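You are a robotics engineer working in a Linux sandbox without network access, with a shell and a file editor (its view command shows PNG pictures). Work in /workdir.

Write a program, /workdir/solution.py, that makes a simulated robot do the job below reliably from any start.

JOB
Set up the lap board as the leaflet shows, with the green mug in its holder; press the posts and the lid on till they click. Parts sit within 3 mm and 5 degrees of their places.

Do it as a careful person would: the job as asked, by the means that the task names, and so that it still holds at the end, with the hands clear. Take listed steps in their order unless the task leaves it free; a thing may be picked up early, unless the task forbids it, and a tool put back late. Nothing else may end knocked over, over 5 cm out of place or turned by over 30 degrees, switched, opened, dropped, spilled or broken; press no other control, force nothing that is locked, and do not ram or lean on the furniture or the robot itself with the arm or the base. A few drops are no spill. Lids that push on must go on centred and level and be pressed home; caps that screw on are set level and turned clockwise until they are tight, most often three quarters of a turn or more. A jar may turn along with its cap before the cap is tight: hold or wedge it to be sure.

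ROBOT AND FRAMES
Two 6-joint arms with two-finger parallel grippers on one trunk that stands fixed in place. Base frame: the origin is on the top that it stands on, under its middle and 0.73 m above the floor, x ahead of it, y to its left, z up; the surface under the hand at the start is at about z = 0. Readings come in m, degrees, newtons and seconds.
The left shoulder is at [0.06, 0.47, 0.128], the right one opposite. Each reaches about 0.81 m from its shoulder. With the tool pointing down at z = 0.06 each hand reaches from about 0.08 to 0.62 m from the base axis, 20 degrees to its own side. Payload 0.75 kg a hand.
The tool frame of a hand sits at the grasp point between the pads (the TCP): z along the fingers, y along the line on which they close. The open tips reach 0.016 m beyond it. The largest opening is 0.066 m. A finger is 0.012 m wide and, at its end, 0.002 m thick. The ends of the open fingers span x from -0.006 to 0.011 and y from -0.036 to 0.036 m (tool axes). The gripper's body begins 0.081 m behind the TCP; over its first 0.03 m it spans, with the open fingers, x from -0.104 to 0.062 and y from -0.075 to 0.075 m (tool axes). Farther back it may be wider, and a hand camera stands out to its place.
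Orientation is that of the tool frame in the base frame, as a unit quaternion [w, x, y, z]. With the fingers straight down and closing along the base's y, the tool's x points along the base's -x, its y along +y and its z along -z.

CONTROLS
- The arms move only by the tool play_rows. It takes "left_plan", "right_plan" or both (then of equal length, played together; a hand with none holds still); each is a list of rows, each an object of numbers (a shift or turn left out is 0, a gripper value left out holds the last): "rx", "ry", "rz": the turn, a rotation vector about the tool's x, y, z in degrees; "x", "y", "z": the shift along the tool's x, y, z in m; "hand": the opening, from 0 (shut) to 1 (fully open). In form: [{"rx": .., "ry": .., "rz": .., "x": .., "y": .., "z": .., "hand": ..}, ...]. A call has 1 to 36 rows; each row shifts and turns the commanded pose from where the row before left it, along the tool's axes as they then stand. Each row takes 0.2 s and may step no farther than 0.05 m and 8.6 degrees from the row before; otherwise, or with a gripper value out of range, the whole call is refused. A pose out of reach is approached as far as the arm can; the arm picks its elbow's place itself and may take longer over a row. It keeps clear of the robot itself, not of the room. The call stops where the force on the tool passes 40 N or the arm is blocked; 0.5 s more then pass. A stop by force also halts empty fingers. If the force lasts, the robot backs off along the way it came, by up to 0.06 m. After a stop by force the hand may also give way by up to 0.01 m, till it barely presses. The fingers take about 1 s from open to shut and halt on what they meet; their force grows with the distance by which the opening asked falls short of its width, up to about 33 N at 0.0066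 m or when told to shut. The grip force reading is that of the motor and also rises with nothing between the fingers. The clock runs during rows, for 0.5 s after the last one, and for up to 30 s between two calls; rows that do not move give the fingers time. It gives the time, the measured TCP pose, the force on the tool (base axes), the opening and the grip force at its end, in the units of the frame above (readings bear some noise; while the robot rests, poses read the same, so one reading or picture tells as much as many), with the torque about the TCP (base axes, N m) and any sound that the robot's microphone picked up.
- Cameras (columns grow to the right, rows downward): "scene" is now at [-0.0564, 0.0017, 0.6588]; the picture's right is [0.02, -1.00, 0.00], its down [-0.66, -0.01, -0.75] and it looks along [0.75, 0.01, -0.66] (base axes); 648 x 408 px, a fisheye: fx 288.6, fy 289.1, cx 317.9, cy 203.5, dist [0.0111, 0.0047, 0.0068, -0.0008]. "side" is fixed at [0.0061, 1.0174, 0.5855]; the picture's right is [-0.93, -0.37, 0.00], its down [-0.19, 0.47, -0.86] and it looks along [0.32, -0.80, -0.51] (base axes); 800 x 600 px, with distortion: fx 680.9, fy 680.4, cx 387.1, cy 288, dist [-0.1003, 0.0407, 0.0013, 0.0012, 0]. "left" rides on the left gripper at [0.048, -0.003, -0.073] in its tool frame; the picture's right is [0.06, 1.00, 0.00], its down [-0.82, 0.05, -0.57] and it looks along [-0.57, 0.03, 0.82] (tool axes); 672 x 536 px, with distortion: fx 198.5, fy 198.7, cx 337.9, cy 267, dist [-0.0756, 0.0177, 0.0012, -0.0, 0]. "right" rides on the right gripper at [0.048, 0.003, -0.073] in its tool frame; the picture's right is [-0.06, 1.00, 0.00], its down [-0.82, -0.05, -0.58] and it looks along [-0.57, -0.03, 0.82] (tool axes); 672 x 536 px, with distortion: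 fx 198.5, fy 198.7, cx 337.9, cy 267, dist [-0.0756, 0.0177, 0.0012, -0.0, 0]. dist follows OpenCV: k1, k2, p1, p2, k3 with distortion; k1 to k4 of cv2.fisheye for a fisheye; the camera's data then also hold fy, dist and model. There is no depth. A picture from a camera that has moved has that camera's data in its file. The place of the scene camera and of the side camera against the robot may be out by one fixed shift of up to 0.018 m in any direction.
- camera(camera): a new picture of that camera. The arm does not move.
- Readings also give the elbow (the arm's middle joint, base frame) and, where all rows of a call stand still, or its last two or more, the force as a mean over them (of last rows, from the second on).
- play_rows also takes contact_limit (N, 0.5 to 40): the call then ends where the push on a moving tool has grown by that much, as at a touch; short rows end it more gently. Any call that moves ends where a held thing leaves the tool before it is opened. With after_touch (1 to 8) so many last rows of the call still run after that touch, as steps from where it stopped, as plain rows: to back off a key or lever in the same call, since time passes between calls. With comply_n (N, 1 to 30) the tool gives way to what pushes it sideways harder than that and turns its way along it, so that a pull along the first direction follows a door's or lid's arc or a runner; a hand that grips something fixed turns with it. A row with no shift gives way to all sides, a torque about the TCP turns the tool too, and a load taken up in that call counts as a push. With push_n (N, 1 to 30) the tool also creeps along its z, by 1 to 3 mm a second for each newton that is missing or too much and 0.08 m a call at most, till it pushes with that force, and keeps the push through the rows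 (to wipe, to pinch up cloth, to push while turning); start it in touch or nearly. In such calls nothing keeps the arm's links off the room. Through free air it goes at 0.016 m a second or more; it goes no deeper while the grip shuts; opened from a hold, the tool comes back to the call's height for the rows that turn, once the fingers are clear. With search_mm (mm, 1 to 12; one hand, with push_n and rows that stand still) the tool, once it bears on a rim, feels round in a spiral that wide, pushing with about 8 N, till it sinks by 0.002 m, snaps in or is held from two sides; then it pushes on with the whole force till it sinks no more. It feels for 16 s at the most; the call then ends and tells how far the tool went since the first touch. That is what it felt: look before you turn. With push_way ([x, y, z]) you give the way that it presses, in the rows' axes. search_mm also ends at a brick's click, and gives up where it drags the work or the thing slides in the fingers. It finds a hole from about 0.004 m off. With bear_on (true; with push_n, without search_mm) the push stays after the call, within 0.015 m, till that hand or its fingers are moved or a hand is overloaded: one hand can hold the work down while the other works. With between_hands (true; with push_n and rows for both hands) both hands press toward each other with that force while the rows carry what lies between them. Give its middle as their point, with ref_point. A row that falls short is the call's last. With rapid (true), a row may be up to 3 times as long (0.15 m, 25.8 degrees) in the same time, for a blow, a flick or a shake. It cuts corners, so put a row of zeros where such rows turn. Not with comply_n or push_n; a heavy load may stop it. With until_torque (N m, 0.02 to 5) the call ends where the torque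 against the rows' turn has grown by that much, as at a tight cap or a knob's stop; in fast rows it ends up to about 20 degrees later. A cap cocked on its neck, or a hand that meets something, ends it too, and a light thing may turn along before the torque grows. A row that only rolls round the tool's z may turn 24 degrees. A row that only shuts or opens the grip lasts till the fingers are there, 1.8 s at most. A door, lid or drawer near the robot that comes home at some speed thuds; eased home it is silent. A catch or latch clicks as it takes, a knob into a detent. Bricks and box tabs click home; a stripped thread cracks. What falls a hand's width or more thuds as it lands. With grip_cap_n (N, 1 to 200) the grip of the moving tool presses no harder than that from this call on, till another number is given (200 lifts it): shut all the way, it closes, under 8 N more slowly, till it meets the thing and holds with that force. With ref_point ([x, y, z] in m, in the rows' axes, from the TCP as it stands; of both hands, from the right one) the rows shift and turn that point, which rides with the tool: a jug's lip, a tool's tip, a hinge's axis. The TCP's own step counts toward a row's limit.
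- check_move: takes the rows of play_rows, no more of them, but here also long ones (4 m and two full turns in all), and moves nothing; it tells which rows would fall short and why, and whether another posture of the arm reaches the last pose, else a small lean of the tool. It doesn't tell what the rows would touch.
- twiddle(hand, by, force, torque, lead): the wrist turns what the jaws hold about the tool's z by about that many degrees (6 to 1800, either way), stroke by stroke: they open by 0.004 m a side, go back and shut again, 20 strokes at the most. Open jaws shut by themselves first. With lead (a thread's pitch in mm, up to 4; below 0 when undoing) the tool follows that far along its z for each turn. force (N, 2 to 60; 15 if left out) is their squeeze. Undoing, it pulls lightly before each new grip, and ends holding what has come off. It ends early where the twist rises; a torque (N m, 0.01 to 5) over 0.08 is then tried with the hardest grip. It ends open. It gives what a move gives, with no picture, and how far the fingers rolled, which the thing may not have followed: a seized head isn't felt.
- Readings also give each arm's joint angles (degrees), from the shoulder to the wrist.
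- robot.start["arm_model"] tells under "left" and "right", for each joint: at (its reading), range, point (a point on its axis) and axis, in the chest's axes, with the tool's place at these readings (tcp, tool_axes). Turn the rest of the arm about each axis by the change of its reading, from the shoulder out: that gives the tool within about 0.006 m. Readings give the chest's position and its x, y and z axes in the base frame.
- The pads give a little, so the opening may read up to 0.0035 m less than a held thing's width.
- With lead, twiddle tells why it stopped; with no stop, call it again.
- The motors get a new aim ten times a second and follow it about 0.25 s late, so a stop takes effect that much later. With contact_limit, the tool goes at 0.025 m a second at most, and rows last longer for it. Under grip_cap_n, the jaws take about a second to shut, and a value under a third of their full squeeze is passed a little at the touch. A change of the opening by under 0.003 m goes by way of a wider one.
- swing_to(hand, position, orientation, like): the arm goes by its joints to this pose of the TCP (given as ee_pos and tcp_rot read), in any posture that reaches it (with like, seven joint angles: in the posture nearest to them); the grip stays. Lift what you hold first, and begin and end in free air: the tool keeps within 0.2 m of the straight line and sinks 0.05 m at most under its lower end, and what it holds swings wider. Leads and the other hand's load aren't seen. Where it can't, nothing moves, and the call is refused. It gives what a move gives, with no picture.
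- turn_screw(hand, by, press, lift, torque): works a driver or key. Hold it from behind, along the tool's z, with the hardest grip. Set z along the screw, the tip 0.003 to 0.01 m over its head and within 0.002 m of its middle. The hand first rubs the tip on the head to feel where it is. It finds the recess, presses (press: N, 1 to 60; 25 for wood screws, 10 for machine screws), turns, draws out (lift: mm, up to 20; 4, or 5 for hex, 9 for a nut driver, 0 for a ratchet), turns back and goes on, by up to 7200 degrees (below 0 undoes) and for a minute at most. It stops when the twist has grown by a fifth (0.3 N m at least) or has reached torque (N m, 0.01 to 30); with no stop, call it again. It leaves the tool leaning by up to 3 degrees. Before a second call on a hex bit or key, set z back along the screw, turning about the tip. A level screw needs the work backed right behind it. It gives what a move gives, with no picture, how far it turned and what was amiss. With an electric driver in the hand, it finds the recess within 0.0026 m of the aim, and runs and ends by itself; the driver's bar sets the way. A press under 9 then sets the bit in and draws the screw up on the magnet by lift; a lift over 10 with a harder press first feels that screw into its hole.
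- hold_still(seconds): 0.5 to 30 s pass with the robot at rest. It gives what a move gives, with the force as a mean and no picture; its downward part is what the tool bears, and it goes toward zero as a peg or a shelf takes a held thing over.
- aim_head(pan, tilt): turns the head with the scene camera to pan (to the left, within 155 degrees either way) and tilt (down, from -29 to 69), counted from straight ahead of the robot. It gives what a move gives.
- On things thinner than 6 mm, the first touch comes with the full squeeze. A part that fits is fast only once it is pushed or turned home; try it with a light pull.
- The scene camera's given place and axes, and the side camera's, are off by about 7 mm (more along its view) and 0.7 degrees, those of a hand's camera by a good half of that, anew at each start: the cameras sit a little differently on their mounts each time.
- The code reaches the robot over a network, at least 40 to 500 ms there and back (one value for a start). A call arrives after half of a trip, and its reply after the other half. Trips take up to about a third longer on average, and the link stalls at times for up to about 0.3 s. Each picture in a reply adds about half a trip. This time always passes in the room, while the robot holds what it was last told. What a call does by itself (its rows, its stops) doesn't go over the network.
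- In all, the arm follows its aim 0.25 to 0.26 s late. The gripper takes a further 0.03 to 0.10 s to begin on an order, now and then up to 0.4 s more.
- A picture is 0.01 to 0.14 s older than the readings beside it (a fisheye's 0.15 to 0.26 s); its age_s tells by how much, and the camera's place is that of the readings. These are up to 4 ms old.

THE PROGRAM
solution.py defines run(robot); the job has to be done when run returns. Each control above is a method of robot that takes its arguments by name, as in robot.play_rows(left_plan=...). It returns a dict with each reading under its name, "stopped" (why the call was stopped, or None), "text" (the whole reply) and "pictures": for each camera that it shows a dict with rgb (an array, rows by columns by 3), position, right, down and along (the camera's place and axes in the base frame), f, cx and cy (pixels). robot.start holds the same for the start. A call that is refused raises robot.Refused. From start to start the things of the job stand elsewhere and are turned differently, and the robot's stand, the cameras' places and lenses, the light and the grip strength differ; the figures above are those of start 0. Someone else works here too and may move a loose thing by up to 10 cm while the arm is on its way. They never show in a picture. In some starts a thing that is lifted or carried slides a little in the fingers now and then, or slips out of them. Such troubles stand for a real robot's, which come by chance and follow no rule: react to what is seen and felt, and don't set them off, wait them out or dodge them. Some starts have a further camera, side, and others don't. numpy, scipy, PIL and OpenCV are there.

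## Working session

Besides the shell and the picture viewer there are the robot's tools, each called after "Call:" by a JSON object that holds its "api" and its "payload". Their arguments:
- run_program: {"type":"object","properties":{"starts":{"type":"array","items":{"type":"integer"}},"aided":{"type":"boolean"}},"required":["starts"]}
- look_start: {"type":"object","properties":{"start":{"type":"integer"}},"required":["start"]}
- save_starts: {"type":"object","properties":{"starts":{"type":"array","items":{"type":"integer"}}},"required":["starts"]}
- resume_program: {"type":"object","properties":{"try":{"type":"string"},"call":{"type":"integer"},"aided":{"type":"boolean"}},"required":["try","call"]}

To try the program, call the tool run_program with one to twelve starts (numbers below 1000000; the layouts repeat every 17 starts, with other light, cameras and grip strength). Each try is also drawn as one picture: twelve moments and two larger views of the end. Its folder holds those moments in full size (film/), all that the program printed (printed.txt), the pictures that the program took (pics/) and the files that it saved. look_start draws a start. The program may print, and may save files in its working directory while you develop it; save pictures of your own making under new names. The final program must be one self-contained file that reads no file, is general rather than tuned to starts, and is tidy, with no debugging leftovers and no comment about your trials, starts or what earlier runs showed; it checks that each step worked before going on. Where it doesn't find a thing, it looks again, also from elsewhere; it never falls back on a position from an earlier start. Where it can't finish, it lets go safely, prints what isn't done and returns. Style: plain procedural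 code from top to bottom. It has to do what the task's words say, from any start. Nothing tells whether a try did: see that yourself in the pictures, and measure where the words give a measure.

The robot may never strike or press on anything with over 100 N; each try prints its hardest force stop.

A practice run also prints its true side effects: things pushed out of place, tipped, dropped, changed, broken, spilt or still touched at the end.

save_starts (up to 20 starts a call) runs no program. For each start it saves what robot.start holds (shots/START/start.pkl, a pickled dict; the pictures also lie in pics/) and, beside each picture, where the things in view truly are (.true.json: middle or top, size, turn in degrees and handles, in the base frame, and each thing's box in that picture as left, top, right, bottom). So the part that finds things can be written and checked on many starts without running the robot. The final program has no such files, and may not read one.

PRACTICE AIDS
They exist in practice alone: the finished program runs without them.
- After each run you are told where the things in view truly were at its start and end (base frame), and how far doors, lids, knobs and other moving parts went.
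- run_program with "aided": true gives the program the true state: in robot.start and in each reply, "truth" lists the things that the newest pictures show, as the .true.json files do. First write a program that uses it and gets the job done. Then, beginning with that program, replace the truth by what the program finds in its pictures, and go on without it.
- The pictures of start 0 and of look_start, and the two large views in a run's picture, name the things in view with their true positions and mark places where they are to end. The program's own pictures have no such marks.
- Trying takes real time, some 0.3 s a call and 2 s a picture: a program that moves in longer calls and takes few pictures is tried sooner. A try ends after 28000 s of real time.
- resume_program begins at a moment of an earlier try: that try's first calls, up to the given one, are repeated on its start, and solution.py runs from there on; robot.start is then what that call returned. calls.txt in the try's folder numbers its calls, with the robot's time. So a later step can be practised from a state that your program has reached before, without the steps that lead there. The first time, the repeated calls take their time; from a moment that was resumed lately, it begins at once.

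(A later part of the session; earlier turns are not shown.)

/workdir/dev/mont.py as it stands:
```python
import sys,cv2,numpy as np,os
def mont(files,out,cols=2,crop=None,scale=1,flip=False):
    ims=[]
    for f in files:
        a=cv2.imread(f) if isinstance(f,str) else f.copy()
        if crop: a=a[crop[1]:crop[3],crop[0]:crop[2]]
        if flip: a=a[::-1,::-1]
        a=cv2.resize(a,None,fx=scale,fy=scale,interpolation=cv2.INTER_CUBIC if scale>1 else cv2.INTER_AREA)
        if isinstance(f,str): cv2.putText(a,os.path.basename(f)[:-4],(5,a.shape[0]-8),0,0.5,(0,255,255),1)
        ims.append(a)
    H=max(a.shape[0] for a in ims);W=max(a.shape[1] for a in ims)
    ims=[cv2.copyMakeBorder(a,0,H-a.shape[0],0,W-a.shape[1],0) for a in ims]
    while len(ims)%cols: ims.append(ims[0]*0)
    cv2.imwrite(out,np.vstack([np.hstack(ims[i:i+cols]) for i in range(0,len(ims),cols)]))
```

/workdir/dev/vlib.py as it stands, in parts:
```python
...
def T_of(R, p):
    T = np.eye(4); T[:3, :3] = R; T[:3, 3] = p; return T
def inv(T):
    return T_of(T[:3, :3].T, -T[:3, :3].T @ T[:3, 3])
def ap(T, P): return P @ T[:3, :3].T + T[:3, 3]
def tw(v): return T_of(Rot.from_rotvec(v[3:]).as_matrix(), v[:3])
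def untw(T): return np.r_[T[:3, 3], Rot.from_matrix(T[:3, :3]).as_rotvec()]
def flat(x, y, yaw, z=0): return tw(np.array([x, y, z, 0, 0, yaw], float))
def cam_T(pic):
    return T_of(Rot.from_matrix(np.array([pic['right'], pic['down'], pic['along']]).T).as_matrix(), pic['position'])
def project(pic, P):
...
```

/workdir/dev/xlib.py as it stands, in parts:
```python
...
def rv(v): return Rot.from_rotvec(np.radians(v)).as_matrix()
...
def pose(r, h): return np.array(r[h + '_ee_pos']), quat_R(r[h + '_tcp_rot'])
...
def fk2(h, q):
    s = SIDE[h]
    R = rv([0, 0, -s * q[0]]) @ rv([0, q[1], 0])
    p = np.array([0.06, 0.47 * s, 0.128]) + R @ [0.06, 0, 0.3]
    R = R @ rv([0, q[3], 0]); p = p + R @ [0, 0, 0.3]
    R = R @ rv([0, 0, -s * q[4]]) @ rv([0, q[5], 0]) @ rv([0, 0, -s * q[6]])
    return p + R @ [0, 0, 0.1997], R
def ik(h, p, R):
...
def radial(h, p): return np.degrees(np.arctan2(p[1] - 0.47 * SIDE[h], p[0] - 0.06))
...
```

View /workdir/tmp/a.png

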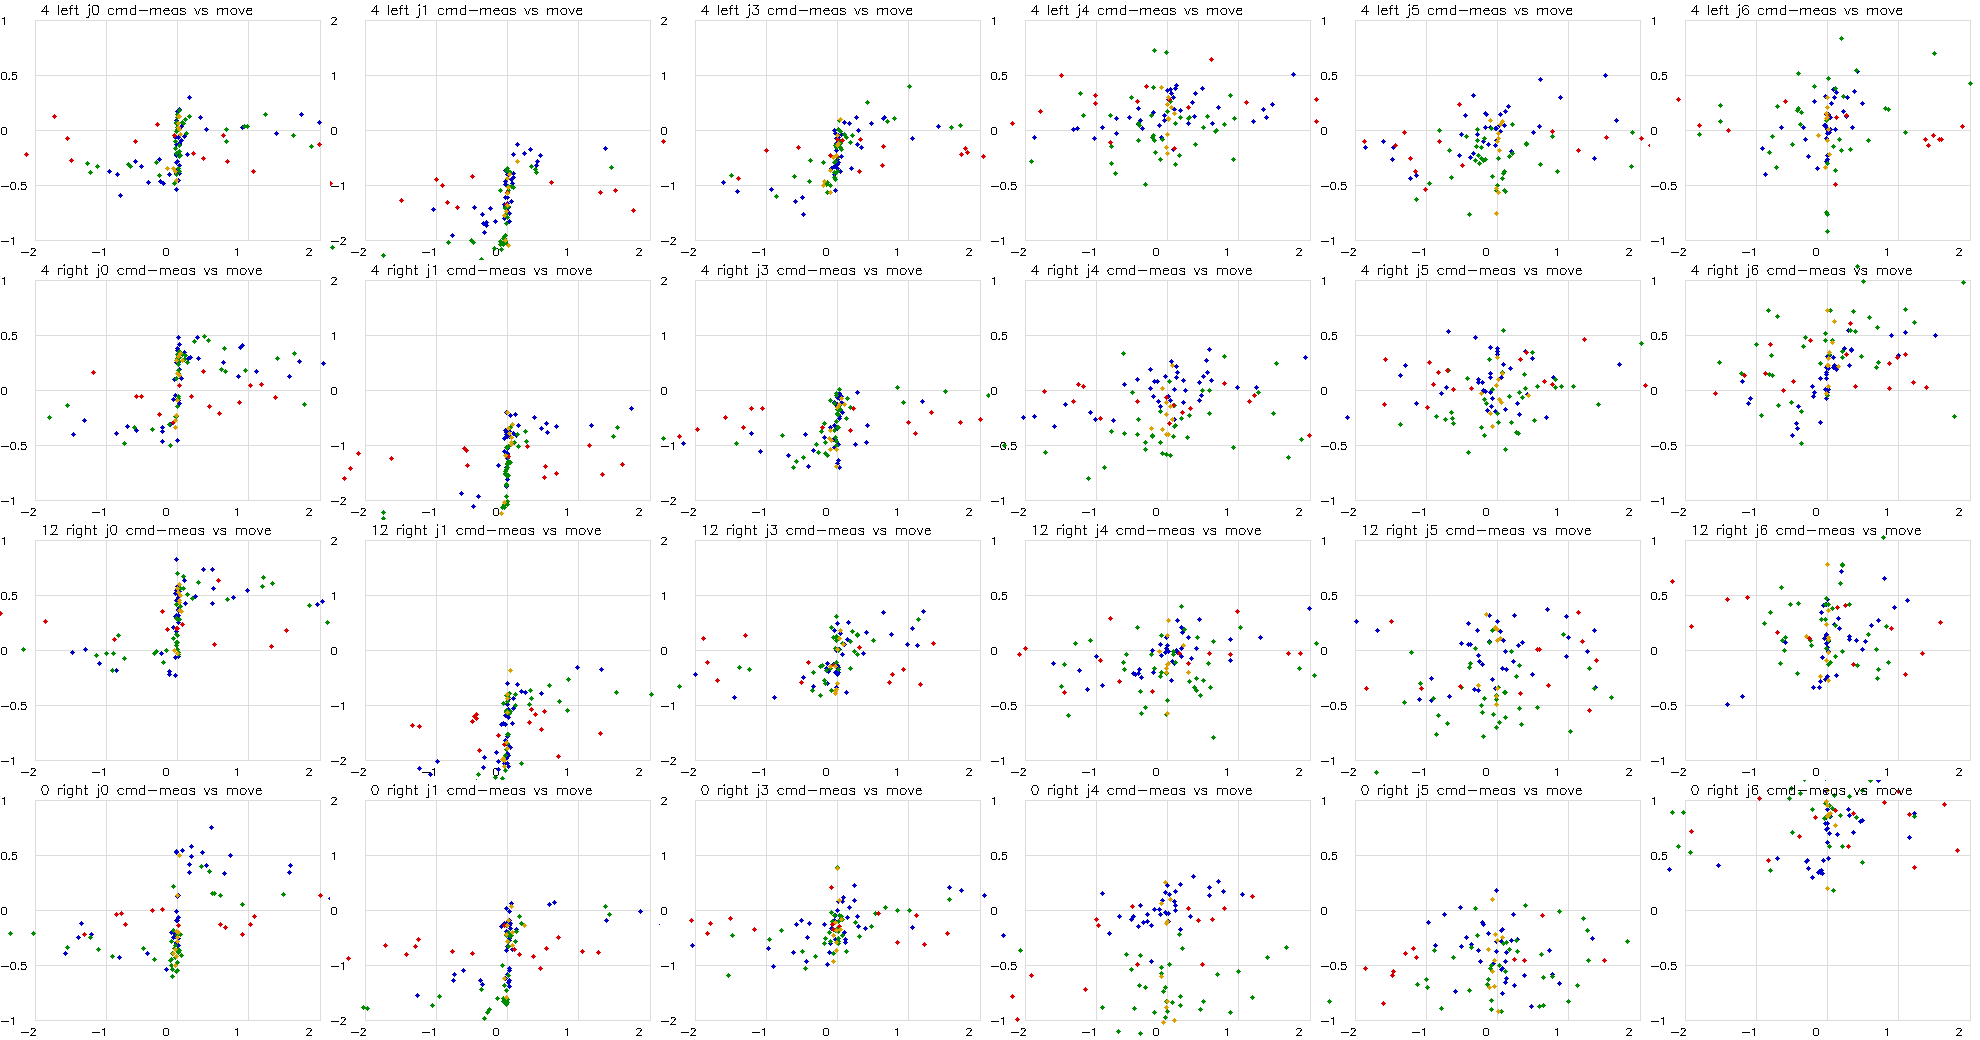

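```bash
cd /workdir; cat > tmp/fr2.py <<'EOF'
import sys; sys.path.insert(0,'dev')
from xlib import *
for st in (4,12,0):
  L=pickle.load(open(f'runs/005_start{st}/log.pkl','rb'))
  for h in ('left','right'):
    E=[]
    for tag,r,c in L:
        if tag=='dither '+h:
            p,R=pose(r,h); Z=rv([0,0,-radial(h,p)])
            E.append(np.r_[Z@(p-c[h][0])*1000,Z@np.degrees(Rot.from_matrix(R@c[h][1].T).as_rotvec())])
    E=np.array(E)
    for e in (E[:8],E[8:]): print(st,h,np.round(e.mean(0),2),np.round(e.std(0),2))
EOF
python3 tmp/fr2.py;  python3 -c "
import sys,glob; sys.path.insert(0,'dev')
from mont import *
F=sorted(glob.glob('runs/005_start4/pics/*.png'))[4:]
mont(F[:4],'tmp/a.png',2)
"
```

```text
4 left [ 0.69  0.03 -1.01  0.66  0.15  0.09] [0.74 0.74 1.01 0.08 0.2  0.11]
4 left [-0.05  2.43 -5.69  0.77  0.8   0.2 ] [0.83 1.03 1.61 0.14 0.19 0.1 ]
4 right [-0.29 -1.79 -5.61 -0.94  0.85 -0.05] [1.   1.03 0.76 0.08 0.15 0.07]
4 right [ -0.64  -2.37 -12.53  -0.97   1.45  -0.03] [0.55 1.36 1.69 0.12 0.16 0.11]
12 left [-1.34  1.28 -4.95  0.97  0.92  0.02] [1.18 0.99 2.39 0.04 0.22 0.14]
12 left [-1.340e+00  1.670e+00 -1.105e+01  1.040e+00  1.230e+00 -1.000e-02] [1.39 1.25 1.25 0.1  0.23 0.15]
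12 right [-2.06 -2.71 -7.11 -1.05  1.09 -0.06] [0.8  1.27 0.82 0.05 0.19 0.07]
12 right [ -1.57  -2.14 -12.37  -1.13   1.49   0.07] [1.16 0.88 2.45 0.12 0.38 0.1 ]
0 left [-0.99  2.14 -4.21  0.88  0.73  0.06] [0.67 0.97 1.33 0.04 0.22 0.08]
0 left [ -2.05   3.45 -11.19   1.05   1.21  -0.03] [1.   0.72 1.51 0.13 0.17 0.12]
0 right [ 0.25  0.84  0.47 -0.22 -0.19  0.07] [1.35 1.05 1.26 0.07 0.25 0.11]
0 right [-0.75  1.05 -3.36 -0.34  0.54  0.07] [0.65 0.91 1.61 0.17 0.18 0.1 ]
```

View /workdir/tmp/a.png

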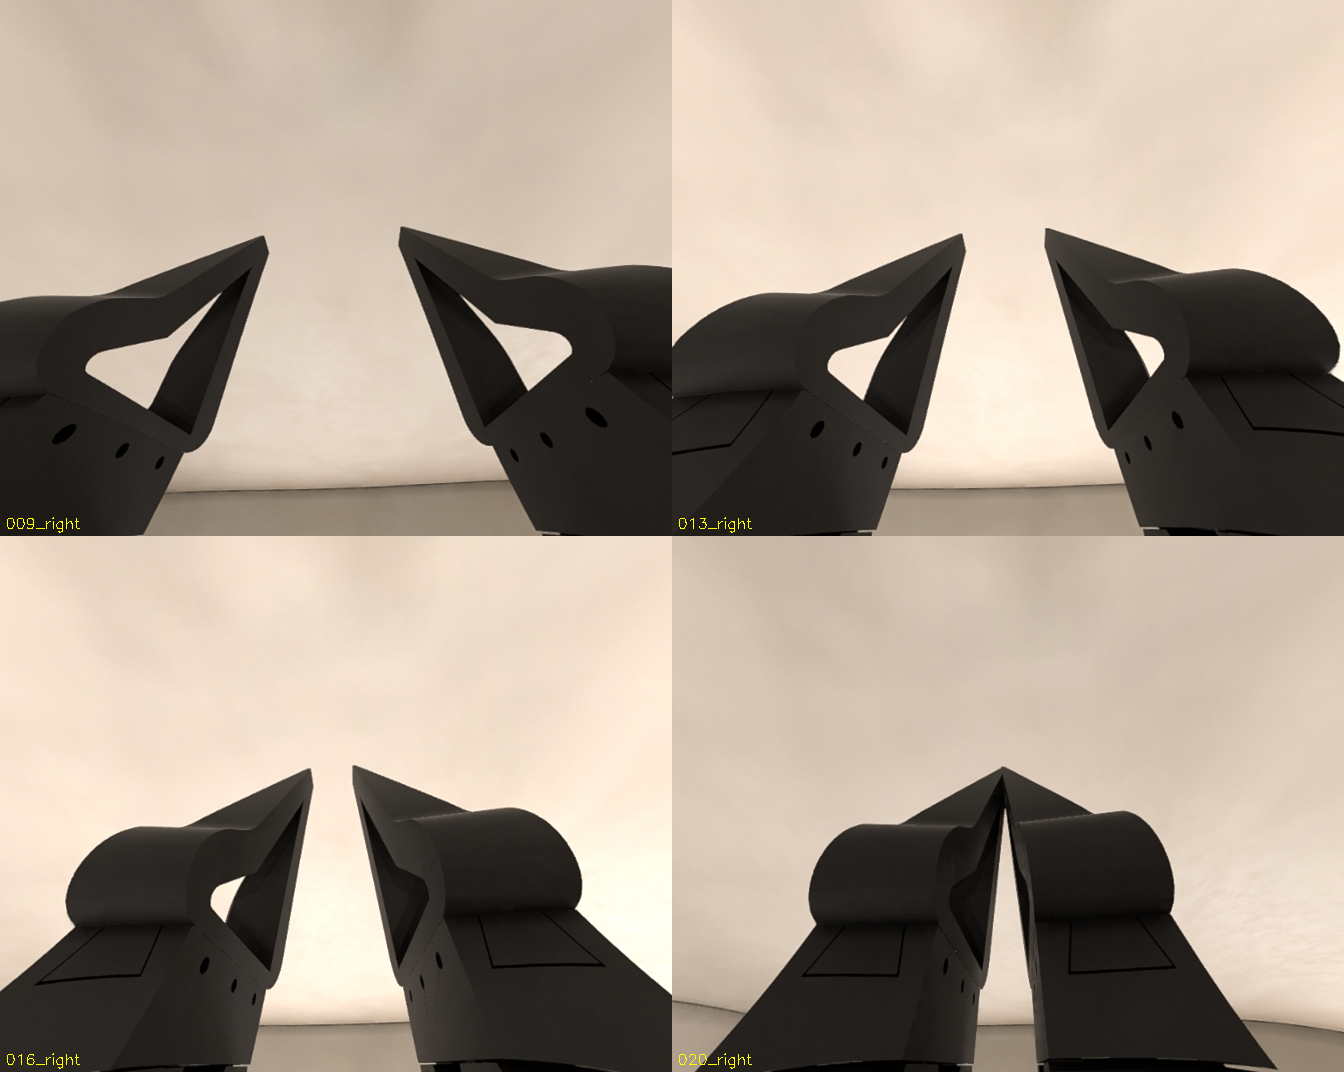

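```bash
cd /workdir; cat >> dev/xlib.py <<'EOF'
def jac(h, q):
    p, R = fk2(h, q); J = []
    for i in (0, 1, 3, 4, 5, 6):
        d = np.zeros(7); d[i] = 0.01
        p2, R2 = fk2(h, q + d); J.append(np.r_[p2 - p, Rot.from_matrix(R2 @ R.T).as_rotvec()] / np.radians(0.01))
    return np.array(J).T
EOF
cat > tmp/fr3.py <<'EOF'
import sys; sys.path.insert(0,'dev')
from xlib import *
for st in (4,12):
  L=pickle.load(open(f'runs/005_start{st}/log.pkl','rb'))
  for h in ('left','right'):
    E=[];T=[]
    for tag,r,c in L:
        if tag=='step '+h:
            q=np.array(r[h+'_joint angles']);qc=ik(h,*c[h])
            T.append(jac(h,q).T@np.r_[r[h+'_ft_force'],r[h+'_torque']]);E.append(np.radians(qc-q)[[0,1,3,4,5,6]])
    E=np.array(E);T=np.array(T)
    for s in (slice(0,40),slice(40,80)):
        print(st,h,[round(np.polyfit(E[s,j],T[s,j],1)[0],1).item() for j in range(6)],[round(np.corrcoef(E[s,j],T[s,j])[0,1],2).item() for j in range(6)],np.round(np.abs(T[s]).max(0),2))
EOF
python3 tmp/fr3.py; python3 -c "
import sys,glob; sys.path.insert(0,'dev')
from mont import *
F=sorted(glob.glob('runs/005_start4/pics/*.png'))[4:]
mont([F[0],F[4]],'tmp/a.png',1,crop=(220,200,460,300),scale=6)
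mont(['shots/4/pics/000_side.png'],'tmp/b.png',1,crop=(560,100,720,300),scale=4)
"
```

```text
4 left [-13.5, -27.5, -54.4, -7.8, -4.6, -5.0] [-0.25, -0.56, -0.72, -0.21, -0.06, -0.53] [0.72 1.03 1.31 0.28 0.72 0.07]
4 left [-33.9, -24.4, -91.6, -0.7, -4.9, -1.3] [-0.29, -0.48, -0.85, -0.04, -0.04, -0.28] [0.9  1.31 1.54 0.2  0.86 0.07]
4 right [-3.2, -18.0, -70.3, -11.7, -42.0, -7.1] [-0.07, -0.32, -0.65, -0.3, -0.37, -0.73] [0.63 0.84 1.44 0.32 1.   0.08]
4 right [-13.8, -45.4, -96.7, -3.5, -21.2, -2.6] [-0.19, -0.65, -0.79, -0.19, -0.21, -0.45] [0.77 1.63 1.4  0.19 0.77 0.08]
12 left [-23.8, -15.7, -67.4, -6.5, 16.5, -3.4] [-0.51, -0.33, -0.72, -0.18, 0.15, -0.56] [0.68 0.97 1.37 0.31 0.89 0.06]
12 left [-18.1, -28.5, -55.7, 1.2, -39.8, -1.7] [-0.22, -0.52, -0.38, 0.07, -0.52, -0.3] [0.83 1.   1.22 0.19 0.79 0.07]
12 right [-2.7, -3.8, -80.7, -7.3, -3.7, -3.7] [-0.08, -0.14, -0.83, -0.28, -0.04, -0.54] [0.38 0.65 1.29 0.23 0.86 0.08]
12 right [0.6, -22.5, -80.9, 2.8, -23.3, -2.2] [0.01, -0.57, -0.67, 0.22, -0.26, -0.36] [0.88 1.22 1.5  0.15 0.88 0.07]
```

View /workdir/tmp/a.png

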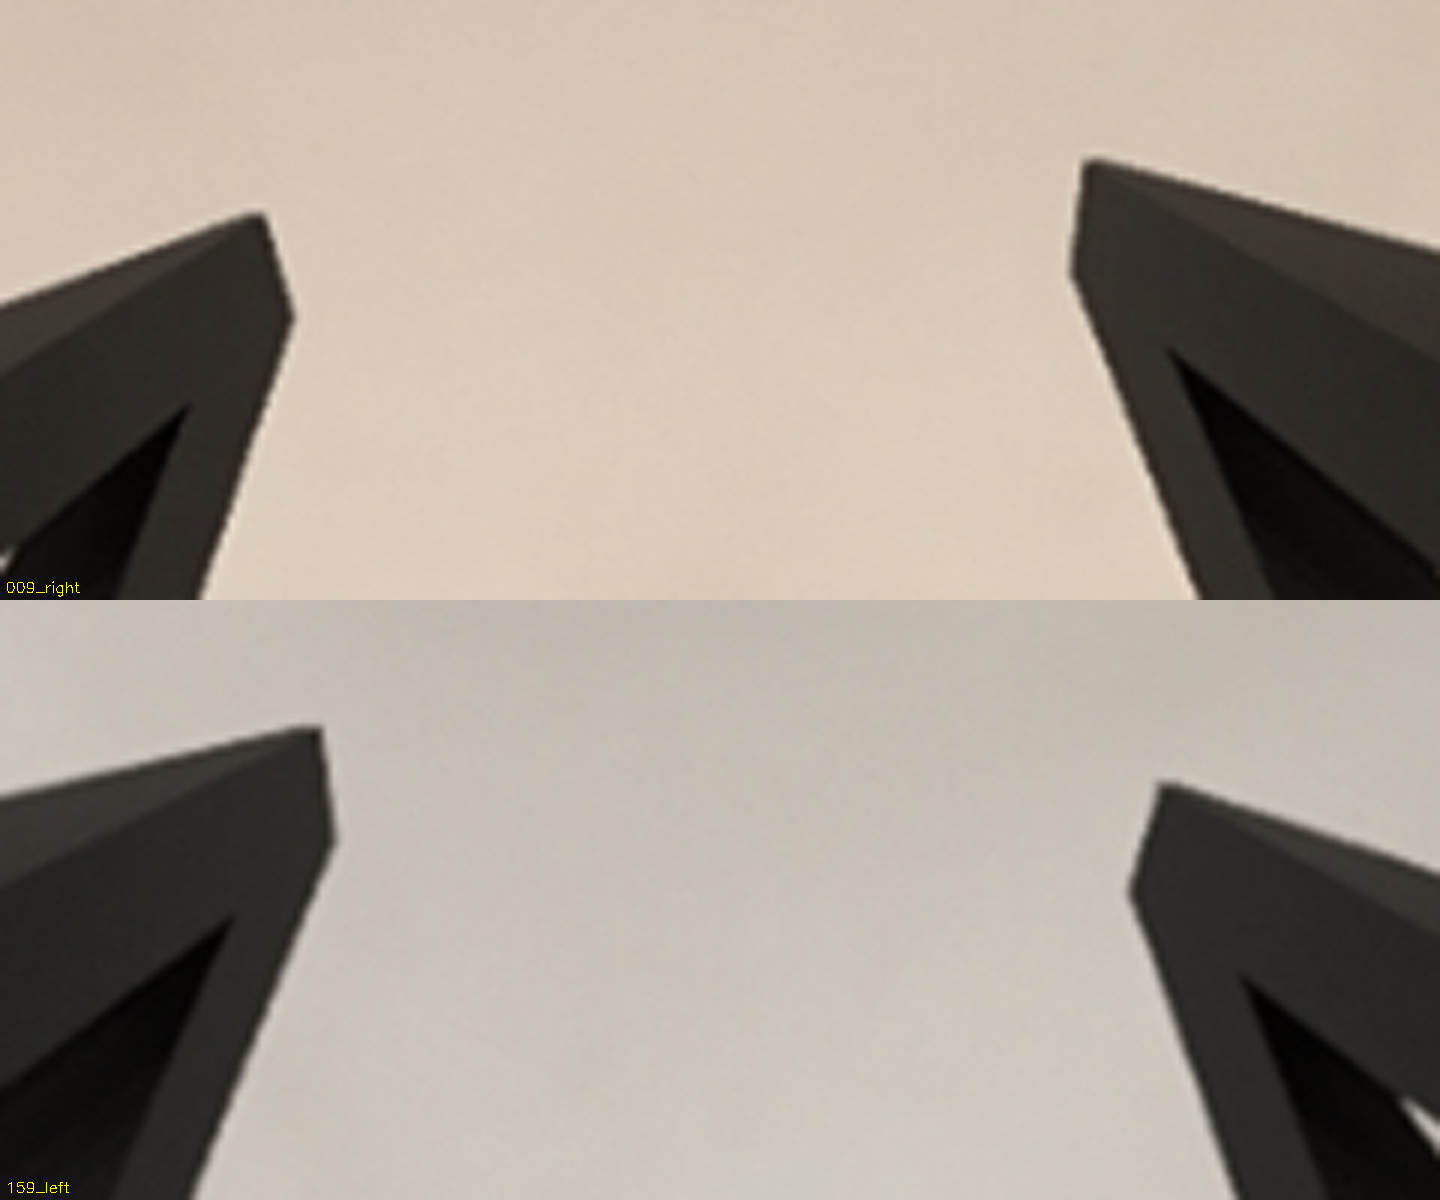

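```bash
cd /workdir; cat >> dev/vlib.py <<'EOF'

COLOURS = dict(table=(130, 130, 130), wood=(205, 170, 115), white=(225, 225, 225), steel=(135, 128, 120), black=(36, 36, 38),
               yellow=(205, 170, 35), orange=(200, 100, 20), red=(160, 28, 25), blue=(35, 75, 160), green=(120, 165, 120), pink=(190, 85, 130))
MAT = {n: i for i, n in enumerate(COLOURS)}
RGB = np.array(list(COLOURS.values()), float)
HUE = RGB / np.linalg.norm(RGB, axis=1)[:, None]

def unit(v): return v / (np.linalg.norm(v, axis=-1, keepdims=True) + 1e-12)

def swept(colour, profile, at=(0, 0), half=(0, 0), n=48):
    r, z = np.array(profile, float).T
    if half[0]:
        a = np.radians(np.concatenate([(np.linspace(0, 90, n // 4) if n > 4 else np.array([45])) + 90 * k for k in range(4)]))
        c = np.repeat([[1, 1], [-1, 1], [-1, -1], [1, -1]], n // 4, 0) * half + at
        r = r * (1 if n > 4 else 2 ** 0.5)
    else:
        a = np.arange(n) * 2 * np.pi / n; c = np.tile(at, (n, 1))
    V = np.stack([c[:, :1] + np.outer(np.cos(a), r), c[:, 1:] + np.outer(np.sin(a), r), np.tile(z, (n, 1))], -1)
    return colour, V

def mesh(*pieces):
    V, F, E, M, K = [], [], [], [], []
    nv = nf = 0
    for k, (colour, G) in enumerate(pieces):
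        n, m = G.shape[:2]
        v = nv + np.arange(n * m).reshape(n, m); w = np.roll(v, -1, 0)
        f = nf + np.arange(n * (m - 1)).reshape(n, m - 1)
        V.append(G.reshape(-1, 3) / 1000)
        F.append(np.stack([v[:, :-1], w[:, :-1], w[:, 1:], v[:, 1:]], -1).reshape(-1, 4))
        E.append(np.stack([v[:, :-1], v[:, 1:], f, np.roll(f, 1, 0)], -1).reshape(-1, 4))
        E.append(np.stack([v[:, 1:-1], w[:, 1:-1], f[:, :-1], f[:, 1:]], -1).reshape(-1, 4))
        M.append(np.full(f.size, MAT[colour])); K.append(np.full(f.size, k))
        nv += v.size; nf += f.size
    return dict(V=np.vstack(V), F=np.vstack(F), E=np.vstack(E), M=np.concatenate(M), K=np.concatenate(K))

def facing(m, T):
    V = ap(T, m['V']); Q = V[m['F']]
    N = np.cross(Q[:, 2] - Q[:, 0], Q[:, 3] - Q[:, 1])
    return V, Q, N, np.einsum('ij,ij->i', N, Q.mean(1))

def cast(rays, bodies):
    depth = np.full(len(rays), 9.); mat = np.zeros(len(rays), int); who = np.full(len(rays), -1)
    for b, (m, T) in enumerate(bodies):
        V, Q, N, D = facing(m, T)
        for k in range(m['K'][-1] + 1):
            f = np.flatnonzero((D < 0) & (m['K'] == k))
            if not len(f): continue
            U = unit(Q[f].reshape(-1, 3)); c = unit(U.mean(0)); lim = (U @ c).min()
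            i = np.flatnonzero(rays @ c >= (lim if lim > 0.1 else -1))
            if not len(i): continue
            S = np.cross(Q[f], np.roll(Q[f], -1, 1)); r = rays[i]
            a, j = np.nonzero((r @ S[:, 1].T <= 0) & (r @ S[:, 3].T <= 0))
            ok = (np.einsum('ij,ikj->ik', r[a], S[j, ::2]) <= 1e-15).all(1)
            a, j = i[a[ok]], f[j[ok]]
            d = D[j] / np.minimum(np.einsum('ij,ij->i', rays[a], N[j]), -1e-15)
            np.minimum.at(depth, a, d)
            a = a[d <= depth[a]]; mat[a] = m['M'][f[0]]; who[a] = b
    return depth, mat, who

def outline(pic, bodies, b, gap=3.0, margin=1.2):
    m, T = bodies[b]
    V, Q, N, D = facing(m, T)
    E = m['E'][(D[m['E'][:, 2]] < 0) != (D[m['E'][:, 3]] < 0)]
    length = np.linalg.norm(unit(V[E[:, 0]]) - unit(V[E[:, 1]]), axis=1) * pic['f'] / gap
    end = np.cumsum(length); s = np.arange(0.5, end[-1]); e = np.searchsorted(end, s)
    t = 1 - (end[e] - s) / length[e]; E = E[e]
    d0, d1 = np.linalg.norm(V[E[:, :2]], axis=2).T
    t = (t * d0 / (t * d0 + (1 - t) * d1))[:, None]
    P = V[E[:, 0]] * (1 - t) + V[E[:, 1]] * t
    out = unit(np.cross(V[E[:, 0]], V[E[:, 1]]))
    out *= np.sign(np.einsum('ij,ij->i', out, unit(N[E[:, 2]]) + unit(N[E[:, 3]])))[:, None]
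    uv = project(pic, P); H, W = pic['rgb'].shape[:2]
    ok = (P[:, 2] > 0.01) & (uv > 6).all(1) & (uv < [W - 7, H - 7]).all(1)
    E, t, P, out, uv = E[ok], t[ok], P[ok], out[ok], uv[ok]
    n = len(P); ray = unit(P); far = np.linalg.norm(P, axis=1); step = out * margin / pic['f']
    depth, mat, who = (a.reshape(3, n) for a in cast(np.vstack([ray - step, ray + step, ray + 2.5 * step]), bodies))
    own = m['M'][E[:, 2]]
    ok = (who[0] == b) & (mat[0] == own) & (mat[1] != own) & (mat[2] == mat[1]) & (depth[1:] > far - 0.004).all(0)
    along = unit(project(pic, P + 1e-4 * unit(V[E[:, 1]] - V[E[:, 0]])) - uv)
    nrm = along[:, ::-1] * [1, -1]
    nrm *= np.sign(np.einsum('ij,ij->i', nrm, project(pic, P + 1e-4 * out) - uv))[:, None]
    return {k: v[ok] for k, v in dict(P=ap(inv(T), P), normal=nrm, inner=own, outer=mat[1], E=E, t=t).items()}

def sample(img, uv):
    uv = uv.astype(np.float32)
    return cv2.remap(img, uv[..., 0], uv[..., 1], cv2.INTER_LINEAR, borderMode=cv2.BORDER_REPLICATE)

def alike(c, mat):
    """How well colours c (n, k, 3) pass for the materials mat (n), from 0 to 1."""
    off = np.linalg.norm(unit(c + 3) - HUE[mat][:, None], axis=-1)
    tol = 0.075 + 0.3 * np.linalg.norm(HUE[mat] - HUE[0], axis=-1)[:, None]
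    hue = np.exp(-0.5 * (off / tol) ** 4)
    light = c.max(-1)
    return np.where((mat == MAT['black'])[:, None], np.clip((85 - light) / 25, 0, 1), hue * np.clip((light - 35) / 20, 0, 1))

def find_edges(img, uv, o, reach):
    s = np.arange(-reach - 2.5, reach + 2.6, 0.5)
    side = o['normal'][:, None, ::-1] * [1, -1]
    line = uv[:, None] + s[None, :, None] * o['normal'][:, None]
    c = (sample(img, line) + sample(img, line + side) + sample(img, line - side)) / 3
    a, b = o['inner'], o['outer']
    w = HUE[a] - HUE[b]
    grey = (np.linalg.norm(w, axis=1) < 0.08) | (a == MAT['black']) | (b == MAT['black'])
    w = unit(np.where(grey[:, None], RGB[a] - RGB[b], w))
    v = np.einsum('nkc,nc->nk', c, w)
    g = v[:, 3:-5] - v[:, 5:-3]; s = s[4:-4]
    good = alike(c[:, 1:-7], a) * np.where(grey[:, None], 1, 1 - alike(c[:, 8:], a) * 0.8)
    peak = (g[:, 1:-1] >= g[:, :-2]) & (g[:, 1:-1] > g[:, 2:])
    score = (g * good)[:, 1:-1] * peak
    k = np.argmax(score * np.exp(-0.7 * (s[1:-1] / reach) ** 2), 1); i = np.arange(len(k))
    lo, mid, hi = g[i, k], g[i, k + 1], g[i, k + 2]
    at = s[k + 1] + 0.25 * (lo - hi) / np.minimum(lo - 2 * mid + hi, -1e-6)
    ok = score[i, k] > np.where(grey, 9, 3.5)
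    return uv + np.where(ok, at, 0)[:, None] * o['normal'], ok

def balance(pic):
    img = pic['rgb'].astype(np.float32)
    c = img[::4, ::4].reshape(-1, 3); c = c[(c.min(1) > 60) & (c.max(1) < 245)]
    h = unit(c); g = HUE[0]
    for tol in (0.12, 0.06, 0.04):
        g = np.median(h[np.linalg.norm(h - g, axis=1) < tol], 0)
    return img * (HUE[0] / g).astype(np.float32)

def draw(pic, items, scale=2):
    im = cv2.resize(np.ascontiguousarray(pic['rgb'][..., ::-1]), None, fx=scale, fy=scale, interpolation=cv2.INTER_CUBIC)
    for uv, col in items:
        for u in uv: cv2.circle(im, tuple(np.round(((u + 0.5) * scale - 0.5) * 16).astype(int).tolist()), 18, col, -1, cv2.LINE_AA, 4)
    return im
EOF
cat > dev/geo.py <<'EOF'
from vlib import *
G0 = dict(H=18, cr=20, bx=-102, by=31, bi=47, bo=53, bh=5, cx=-3, cy=67, ci=17, co=23, ch=5, px=99, py=10, pi=30, po=36, ph=4, sr=57.5, sd=4, st=2.3,
          sx=-106, sy=-77, sa=53, sb=16, sw=3, sh=6, cham=2,
          fxb=-12, fyb=4, fxc=18, fyc=22, ftw=6, ftn=-6)
def board(g):
    H = g['H']; k = g['cham']
    def rim(x, y, i, o, h): return swept('white', [(o, H), (o, H + h - 0.6), (o - 0.6, H + h), (i + k, H + h), (i, H + h - k), (i, H)], (x, y), n=64)
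    studs = [swept('steel', [(g['sd'], H), (g['sd'], 25), (g['st'], 28), (0, 28)], (g['px'] + g['sr'] * np.cos(a), g['py'] + g['sr'] * np.sin(a)), n=16) for a in np.radians([90, 210, 330])]
    return mesh(swept('wood', [(g['cr'], 0), (g['cr'], H), (-70, H)], half=(180 - g['cr'], 110 - g['cr']), n=32)[:1] + (slab(g),),
                rim(g['bx'], g['by'], g['bi'], g['bo'], g['bh']), rim(g['cx'], g['cy'], g['ci'], g['co'], g['ch']), rim(g['px'], g['py'], g['pi'], g['po'], g['ph']),
                swept('white', [(0, H), (g['sw'], H), (g['sw'], H + g['sh']), (0, H + g['sh']), (0, H), (g['sw'], H)], (g['sx'], g['sy']), (g['sa'], g['sb']), 4), *studs)
def slab(g):
    V = swept('wood', [(0, 0), (g['cr'], 0), (g['cr'], g['H']), (0, g['H'])], half=(180 - g['cr'], 110 - g['cr']), n=32)[1]
    V[:, [0, -1], :2] = 0
    return V
def closed(profile): return [profile[-1]] + profile + [profile[0]]
def board(g):
    H = g['H']; k = g['cham']
    def rim(x, y, i, o, h): return swept('white', closed([(o, H), (o, H + h - 0.6), (o - 0.6, H + h), (i + k, H + h), (i, H + h - k), (i, H)]), (x, y), n=64)
    studs = [swept('steel', [(0, H), (g['sd'], H), (g['sd'], 25), (g['st'], 28), (0, 28)], (g['px'] + g['sr'] * np.cos(a), g['py'] + g['sr'] * np.sin(a)), n=16) for a in np.radians([90, 210, 330])]
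    return mesh(('wood', slab(g)),
                rim(g['bx'], g['by'], g['bi'], g['bo'], g['bh']), rim(g['cx'], g['cy'], g['ci'], g['co'], g['ch']), rim(g['px'], g['py'], g['pi'], g['po'], g['ph']),
                swept('white', closed([(g['sw'], H), (g['sw'], H + g['sh']), (0, H + g['sh']), (0, H)]), (g['sx'], g['sy']), (g['sa'], g['sb']), 4), *studs)
def fingers(g, opening):
    out = []
    for s in (1, -1):
        for secs in ([(-45, g['fxb'], g['fxc'], g['fyb'], g['fyc']), (16, g['ftn'], g['ftw'], 0, 1.5)], [(-80, -14, 20, 5, 42), (-40, -11, 22, 5, 45), (-24, -8, 17, 5, 40)]):
            G = np.array([[(x0, y0, z), (x1, y0, z), (x1, y1, z), (x0, y1, z)] for z, x0, x1, y0, y1 in secs], float).transpose(1, 0, 2)
            G = np.concatenate([G[:, :1] * 0 + G[:, 0].mean(0), G, G[:, :1] * 0 + G[:, -1].mean(0)], 1)
            out.append(('black', ((G + [0, opening * 500, 0]) * [1, s, 1])[::s]))
    return mesh(*out)
EOF
cat > tmp/t1.py <<'EOF'
import sys,time; sys.path.insert(0,'dev')
from xlib import *
from geo import *
from mont import mont
from scipy.optimize import least_squares
L=pickle.load(open('runs/004_start4/log.pkl','rb'))
B=flat(0.196,-0.028,np.radians(86))
M={'left':[],'right':[]}
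for tag,r,c in L:
    if r.get('pictures'):
        h=list(r['pictures'])[0];p,R=pose(r,h)
        M[h].append(untw(inv(T_of(R,p))@cam_T(r['pictures'][h])))
for h in M: print(h,np.mean(M[h],0).round(5),np.std(M[h],0).round(5))
ims=[];views=[]
bm=board(G0)
for tag,r,c in L:
    if r.get('pictures') and tag in('board','small'):
        h=list(r['pictures'])[0];pic=r['pictures'][h];img=balance(pic)
        T=inv(cam_T(pic))@B; fm=(fingers(G0,0.066),inv(tw(np.mean(M[h],0))))
        t0=time.time()
        for reach in (24,16,8,4,2):
            o=outline(pic,[(bm,T),fm],0); uv=project(pic,ap(T,o['P']))
            e,ok=find_edges(img,uv,o,reach)
            f=lambda x:np.r_[((project(pic,ap(tw(x)@T,o['P']))-e)*o['normal']).sum(1)[ok],x*30]
            s=least_squares(f,np.zeros(6),loss='cauchy',f_scale=reach/4,x_scale=0.01);T=tw(s.x)@T
        print(h,len(ok),ok.sum(),np.median(np.abs(s.fun)).round(2),round(time.time()-t0,2))
        views.append((h,r,T,fm,c))
        uv=project(pic,ap(T,o['P']))
        of=outline(pic,[fm],0)
        ims.append(draw(pic,[(uv[ok],(0,200,0)),(uv[~ok],(0,0,255)),(project(pic,ap(fm[1],of['P'])),(255,0,0))],1))
pickle.dump(views,open('tmp/views.pkl','wb'))
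mont([ims[i] for i in (0,2,5,8,10,11,12,19,21)],'tmp/a.png',3,crop=(0,0,672,450))
EOF
python3 tmp/t1.py
```

```text
left [ 0.04833 -0.00318 -0.07329 -0.49046 -0.46022  1.45947] [0.00037 0.00035 0.00032 0.00143 0.00175 0.00113]
right [ 0.04795  0.00329 -0.07265 -0.47015 -0.49884  1.57376] [0.00061 0.00068 0.00044 0.00213 0.00212 0.00154]
right 590 484 0.88 0.09
right 689 463 0.49 0.1
right 615 469 0.56 0.09
right 595 373 0.71 0.09
right 654 460 0.42 0.08
right 701 349 0.6 0.09
right 670 387 0.41 0.09
right 631 420 0.46 0.08
right 372 320 0.81 0.06
right 345 253 0.35 0.06
right 349 263 0.32 0.06
left 588 509 0.68 0.08
left 501 365 0.45 0.08
left 482 340 0.48 0.08
left 483 312 1.05 0.08
left 483 368 0.49 0.07
left 532 421 0.66 0.08
left 409 310 0.54 0.07
left 569 384 0.49 0.08
left 562 365 0.4 0.08
left 497 350 0.39 0.07
left 389 306 0.37 0.07
left 514 358 0.63 0.08
left 512 360 0.62 0.08
left 512 362 0.61 0.08
left 507 349 0.55 0.09
left 507 347 0.55 0.08
left 510 342 0.54 0.08
left 506 349 0.55 0.08
left 507 349 0.58 0.08
left 509 350 0.5 0.08
left 509 348 0.54 0.08
left 507 346 0.54 0.08
left 512 344 0.49 0.08
left 515 341 0.54 0.08
left 516 341 0.56 0.08
left 513 343 0.54 0.08
left 510 343 0.5 0.08
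left 509 343 0.57 0.08
left 510 342 0.58 0.09
left 512 353 0.61 0.09
left 513 349 0.57 0.08
left 513 353 0.59 0.08
left 517 345 0.52 0.08
left 513 344 0.55 0.09
left 511 354 0.6 0.08
left 508 340 0.51 0.08
```

View /workdir/tmp/a.png

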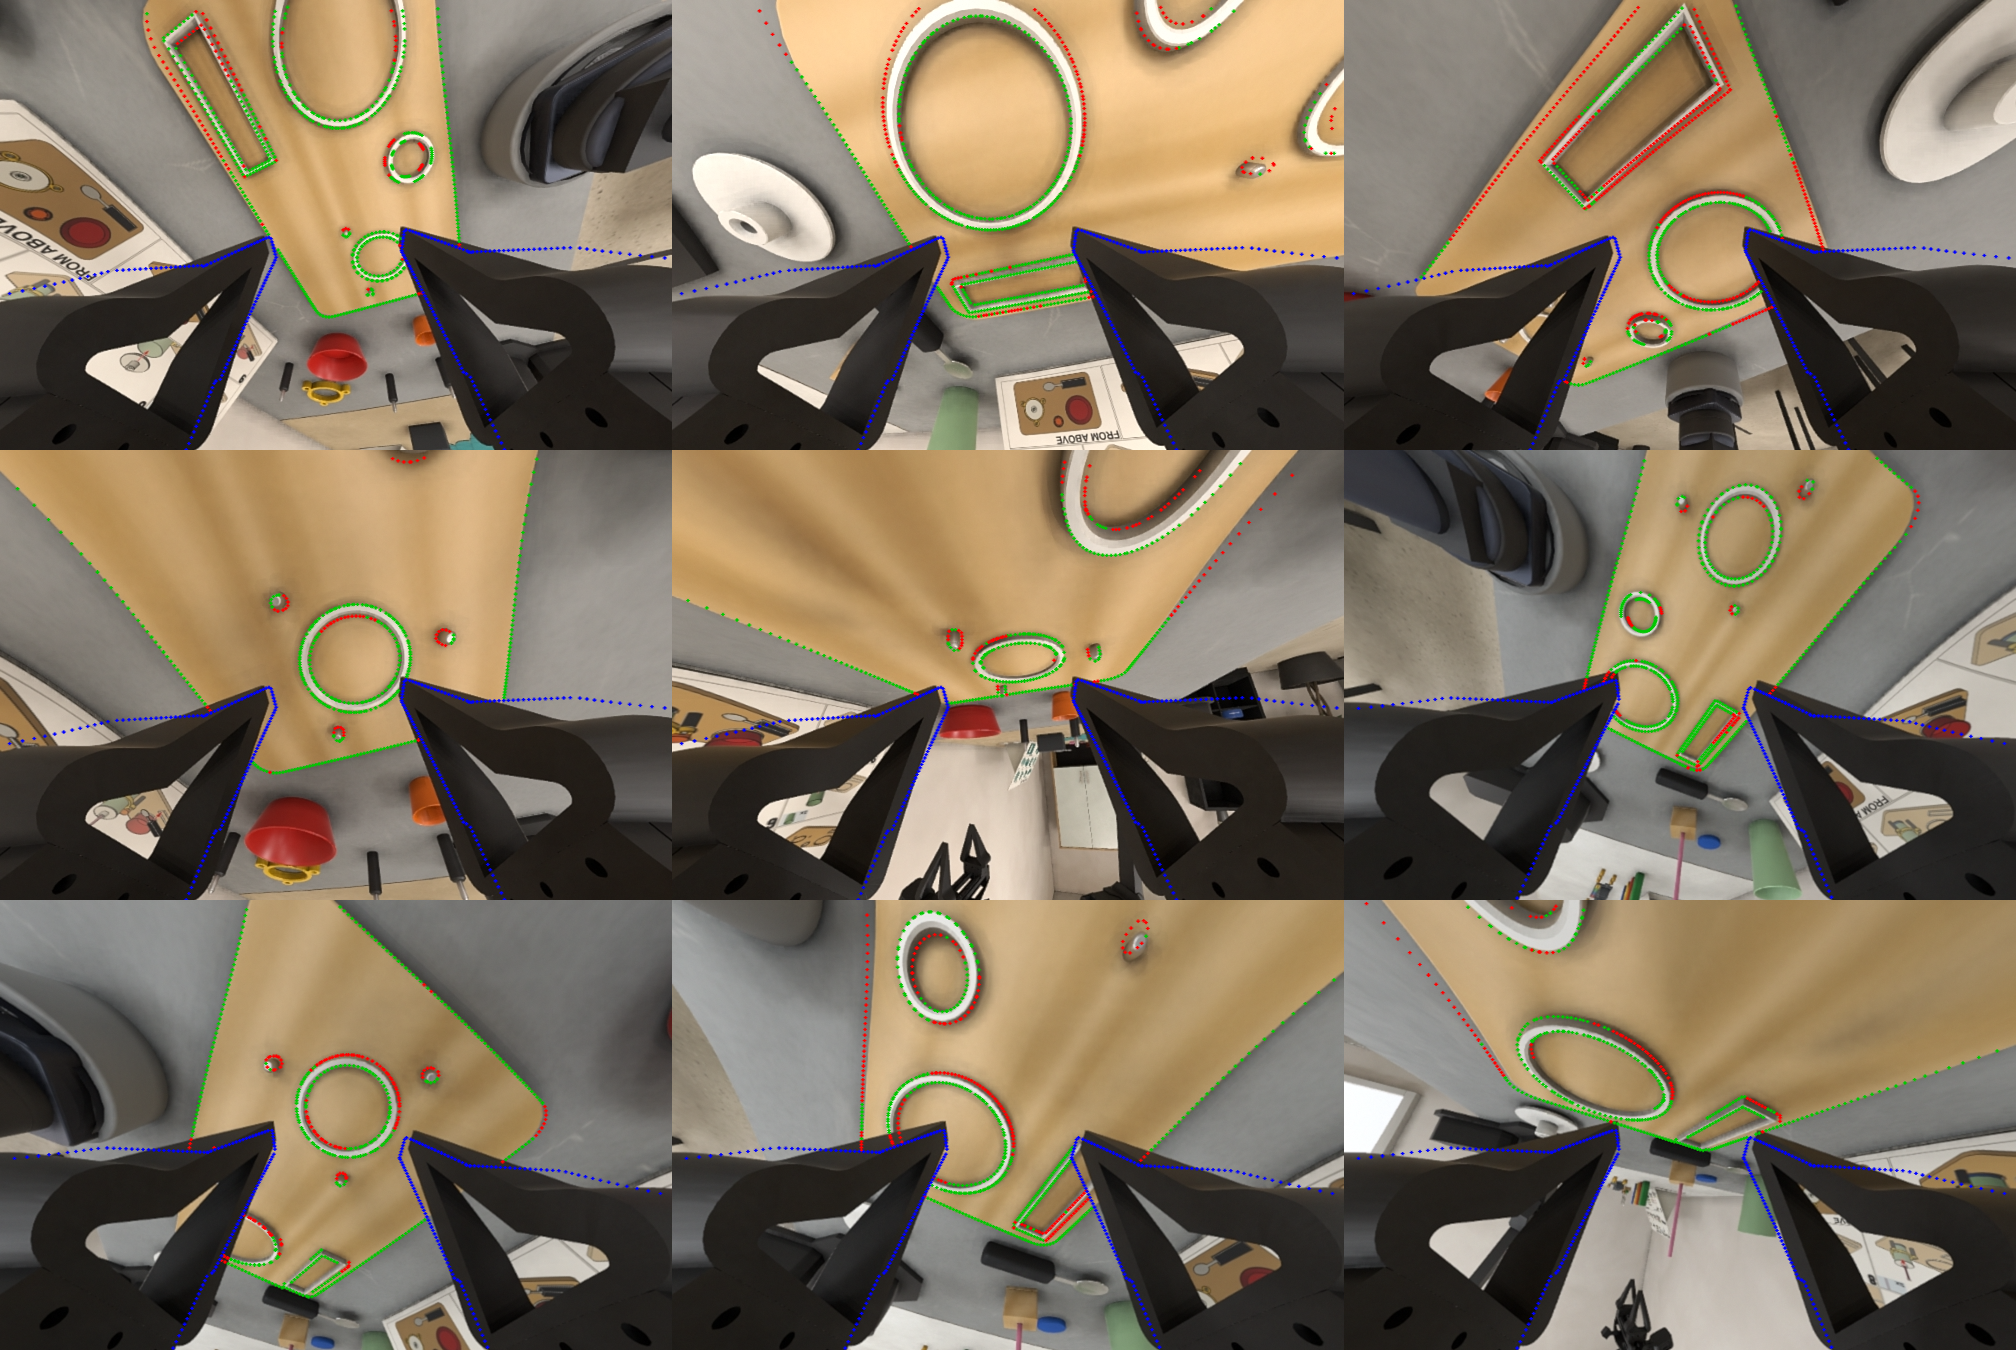

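```bash
cd /workdir; cat > dev/bundle.py <<'EOF'
from geo import *
def bundle(views, build, g, keys, reaches=(6,6,4,4,3,2,2,2), prior=(0.05,0.1), gprior=3, intr=False, keep=None):
    """views: dicts pic,img,T,others ; optional T0 and W (6 weights)"""
    g=dict(g); g0=dict(g); nk=len(keys)
    ik_=['f','cx','cy','k0','k1'] if intr else []
    di=np.zeros(len(ik_))
    def pk(pic,d):
        if not intr: return pic
        return dict(pic,f=pic['f']+d[0],fy=pic['fy']+d[0],cx=pic['cx']+d[1],cy=pic['cy']+d[2],dist=pic['dist']+[d[3]*.01,d[4]*.01,0,0,0])
    for reach in reaches:
        m=build(g); dV=[(build(dict(g,**{k:g[k]+0.01}))['V']-m['V']) for k in keys]
        ng=nk+len(ik_); n=ng+6*len(views); Js=[];rs=[]
        for i,v in enumerate(views):
            pic=pk(v['pic'],di);T=v['T']
            if 'build' in v:
                m=v['build'](g); dV=[(v['build'](dict(g,**{k:g[k]+0.01}))['V']-m['V']) for k in keys]
            o=outline(pic,[(m,T)]+v['others'],0)
            if keep: s=keep(o); o={k:a[s] for k,a in o.items()}
            uv=project(pic,ap(T,o['P'])); e,ok=find_edges(v['img'],uv,o,reach)
            f=lambda T,P,pic=pic:((project(pic,ap(T,P))-e)*o['normal']).sum(1)[ok]
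            r=f(T,o['P']);J=np.zeros((len(r),n))
            for k in range(nk): J[:,k]=(f(T,o['P']+dV[k][o['E'][:,0]]*(1-o['t'])+dV[k][o['E'][:,1]]*o['t'])-r)/0.01
            for k in range(len(ik_)): J[:,nk+k]=(f(T,o['P'],pk(v['pic'],di+np.eye(5)[k]*.01))-r)/.01
            for k in range(6): J[:,ng+6*i+k]=(f(T@tw(np.eye(6)[k]*1e-5),o['P'])-r)/1e-5
            Js.append(J);rs.append(r); v.update(uv=uv,ok=ok,r=r,o=o)
        J=np.vstack(Js);r=np.concatenate(rs);x=np.zeros(n)
        Pd=np.r_[np.full(ng,1/gprior**2),np.tile(np.repeat(1/np.array(prior)**2,3),len(views))]
        x0=np.r_[[g[k]-g0[k] for k in keys],di,np.concatenate([untw(inv(v.get('T0',v['T']))@v['T']) for v in views])]
        for it in range(6):
            w=1/(1+((r+J@x)/(reach/5))**2); H=J.T@(J*w[:,None])+np.diag(Pd)
            x=-np.linalg.solve(H,J.T@(w*r)+Pd*x0)
        for k in range(nk): g[keys[k]]+=x[k]
        di+=x[nk:ng]
        for i,v in enumerate(views): v['T']=v['T']@tw(x[ng+6*i:ng+6*i+6])
    sd=np.sqrt(np.diag(np.linalg.inv(H)))
    print('n',len(r),'found',np.mean(np.concatenate([v['ok'] for v in views])).round(2),'med',np.median(np.abs(r)).round(3),di.round(2))
    print(', '.join('%s=%.2f(%.2f)'%(k,g[k],sd[i]) for i,k in enumerate(keys)))
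    return g
def show(v,scale=1):
    uv=v['uv'][v['ok']];r=v['r']
    return draw(v['pic'],[(uv[abs(r)<.6],(0,200,0)),(uv[r>=.6],(255,0,0)),(uv[r<=-.6],(255,0,255)),(v['uv'][~v['ok']],(0,0,255))],scale)
EOF
cat > tmp/t2.py <<'EOF'
import sys,time; sys.path.insert(0,'dev')
from xlib import *
from bundle import *
from mont import mont
V=[dict(h=h,rd=r,c=c,pic=r['pictures'][h],img=balance(r['pictures'][h]),T=T,others=[fm]) for h,r,T,fm,c in pickle.load(open('tmp/views.pkl','rb'))]
keys=[k for k in G0 if k[0]!='f']
g=bundle(V[:23],board,G0,keys,(8,8,8,6,6,4,4,3,2,2,2))
g2=bundle(V[:23],board,g,keys,(2,2,2),intr=True)
bundle(V,board,g,[],(6,4,2,2,2))
mont([show(V[i]) for i in (0,2,5,8,10,11,12,19,21)],'tmp/a.png',3,crop=(0,0,672,350))
pickle.dump([(v['h'],{k:a for k,a in v['rd'].items() if k!='pictures'},cam_T(v['pic']),v['T']) for v in V],open('tmp/poses.pkl','wb'))
EOF
python3 tmp/t2.py
```

```text
n 10918 found 0.9 med 0.264 []
H=18.93(0.24), cr=26.06(0.22), bx=-100.36(0.07), by=35.34(0.08), bi=46.75(0.04), bo=50.90(0.04), bh=7.77(0.10), cx=-2.33(0.08), cy=70.52(0.09), ci=17.40(0.05), co=21.76(0.05), ch=8.33(0.12), px=98.08(0.06), py=12.34(0.07), pi=30.57(0.03), po=34.73(0.04), ph=4.43(0.11), sr=57.40(0.08), sd=2.24(0.10), st=2.63(0.08), sx=-105.26(0.08), sy=-71.91(0.07), sa=52.51(0.07), sb=15.06(0.05), sw=1.93(0.07), sh=7.85(0.12), cham=1.63(0.10)
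n 10872 found 0.91 med 0.254 [-4.36 -0.08 -2.81  0.53 -0.22]
H=19.03(0.24), cr=25.93(0.22), bx=-100.24(0.07), by=35.31(0.08), bi=46.70(0.04), bo=50.85(0.05), bh=7.64(0.10), cx=-2.24(0.09), cy=70.40(0.09), ci=17.39(0.05), co=21.75(0.05), ch=8.31(0.12), px=98.08(0.06), py=12.37(0.08), pi=30.63(0.04), po=34.81(0.04), ph=4.12(0.12), sr=57.34(0.08), sd=2.23(0.10), st=2.65(0.08), sx=-105.19(0.08), sy=-71.82(0.07), sa=52.55(0.07), sb=15.13(0.05), sw=1.78(0.07), sh=7.97(0.12), cham=1.63(0.10)
n 22109 found 0.91 med 0.259 []
```

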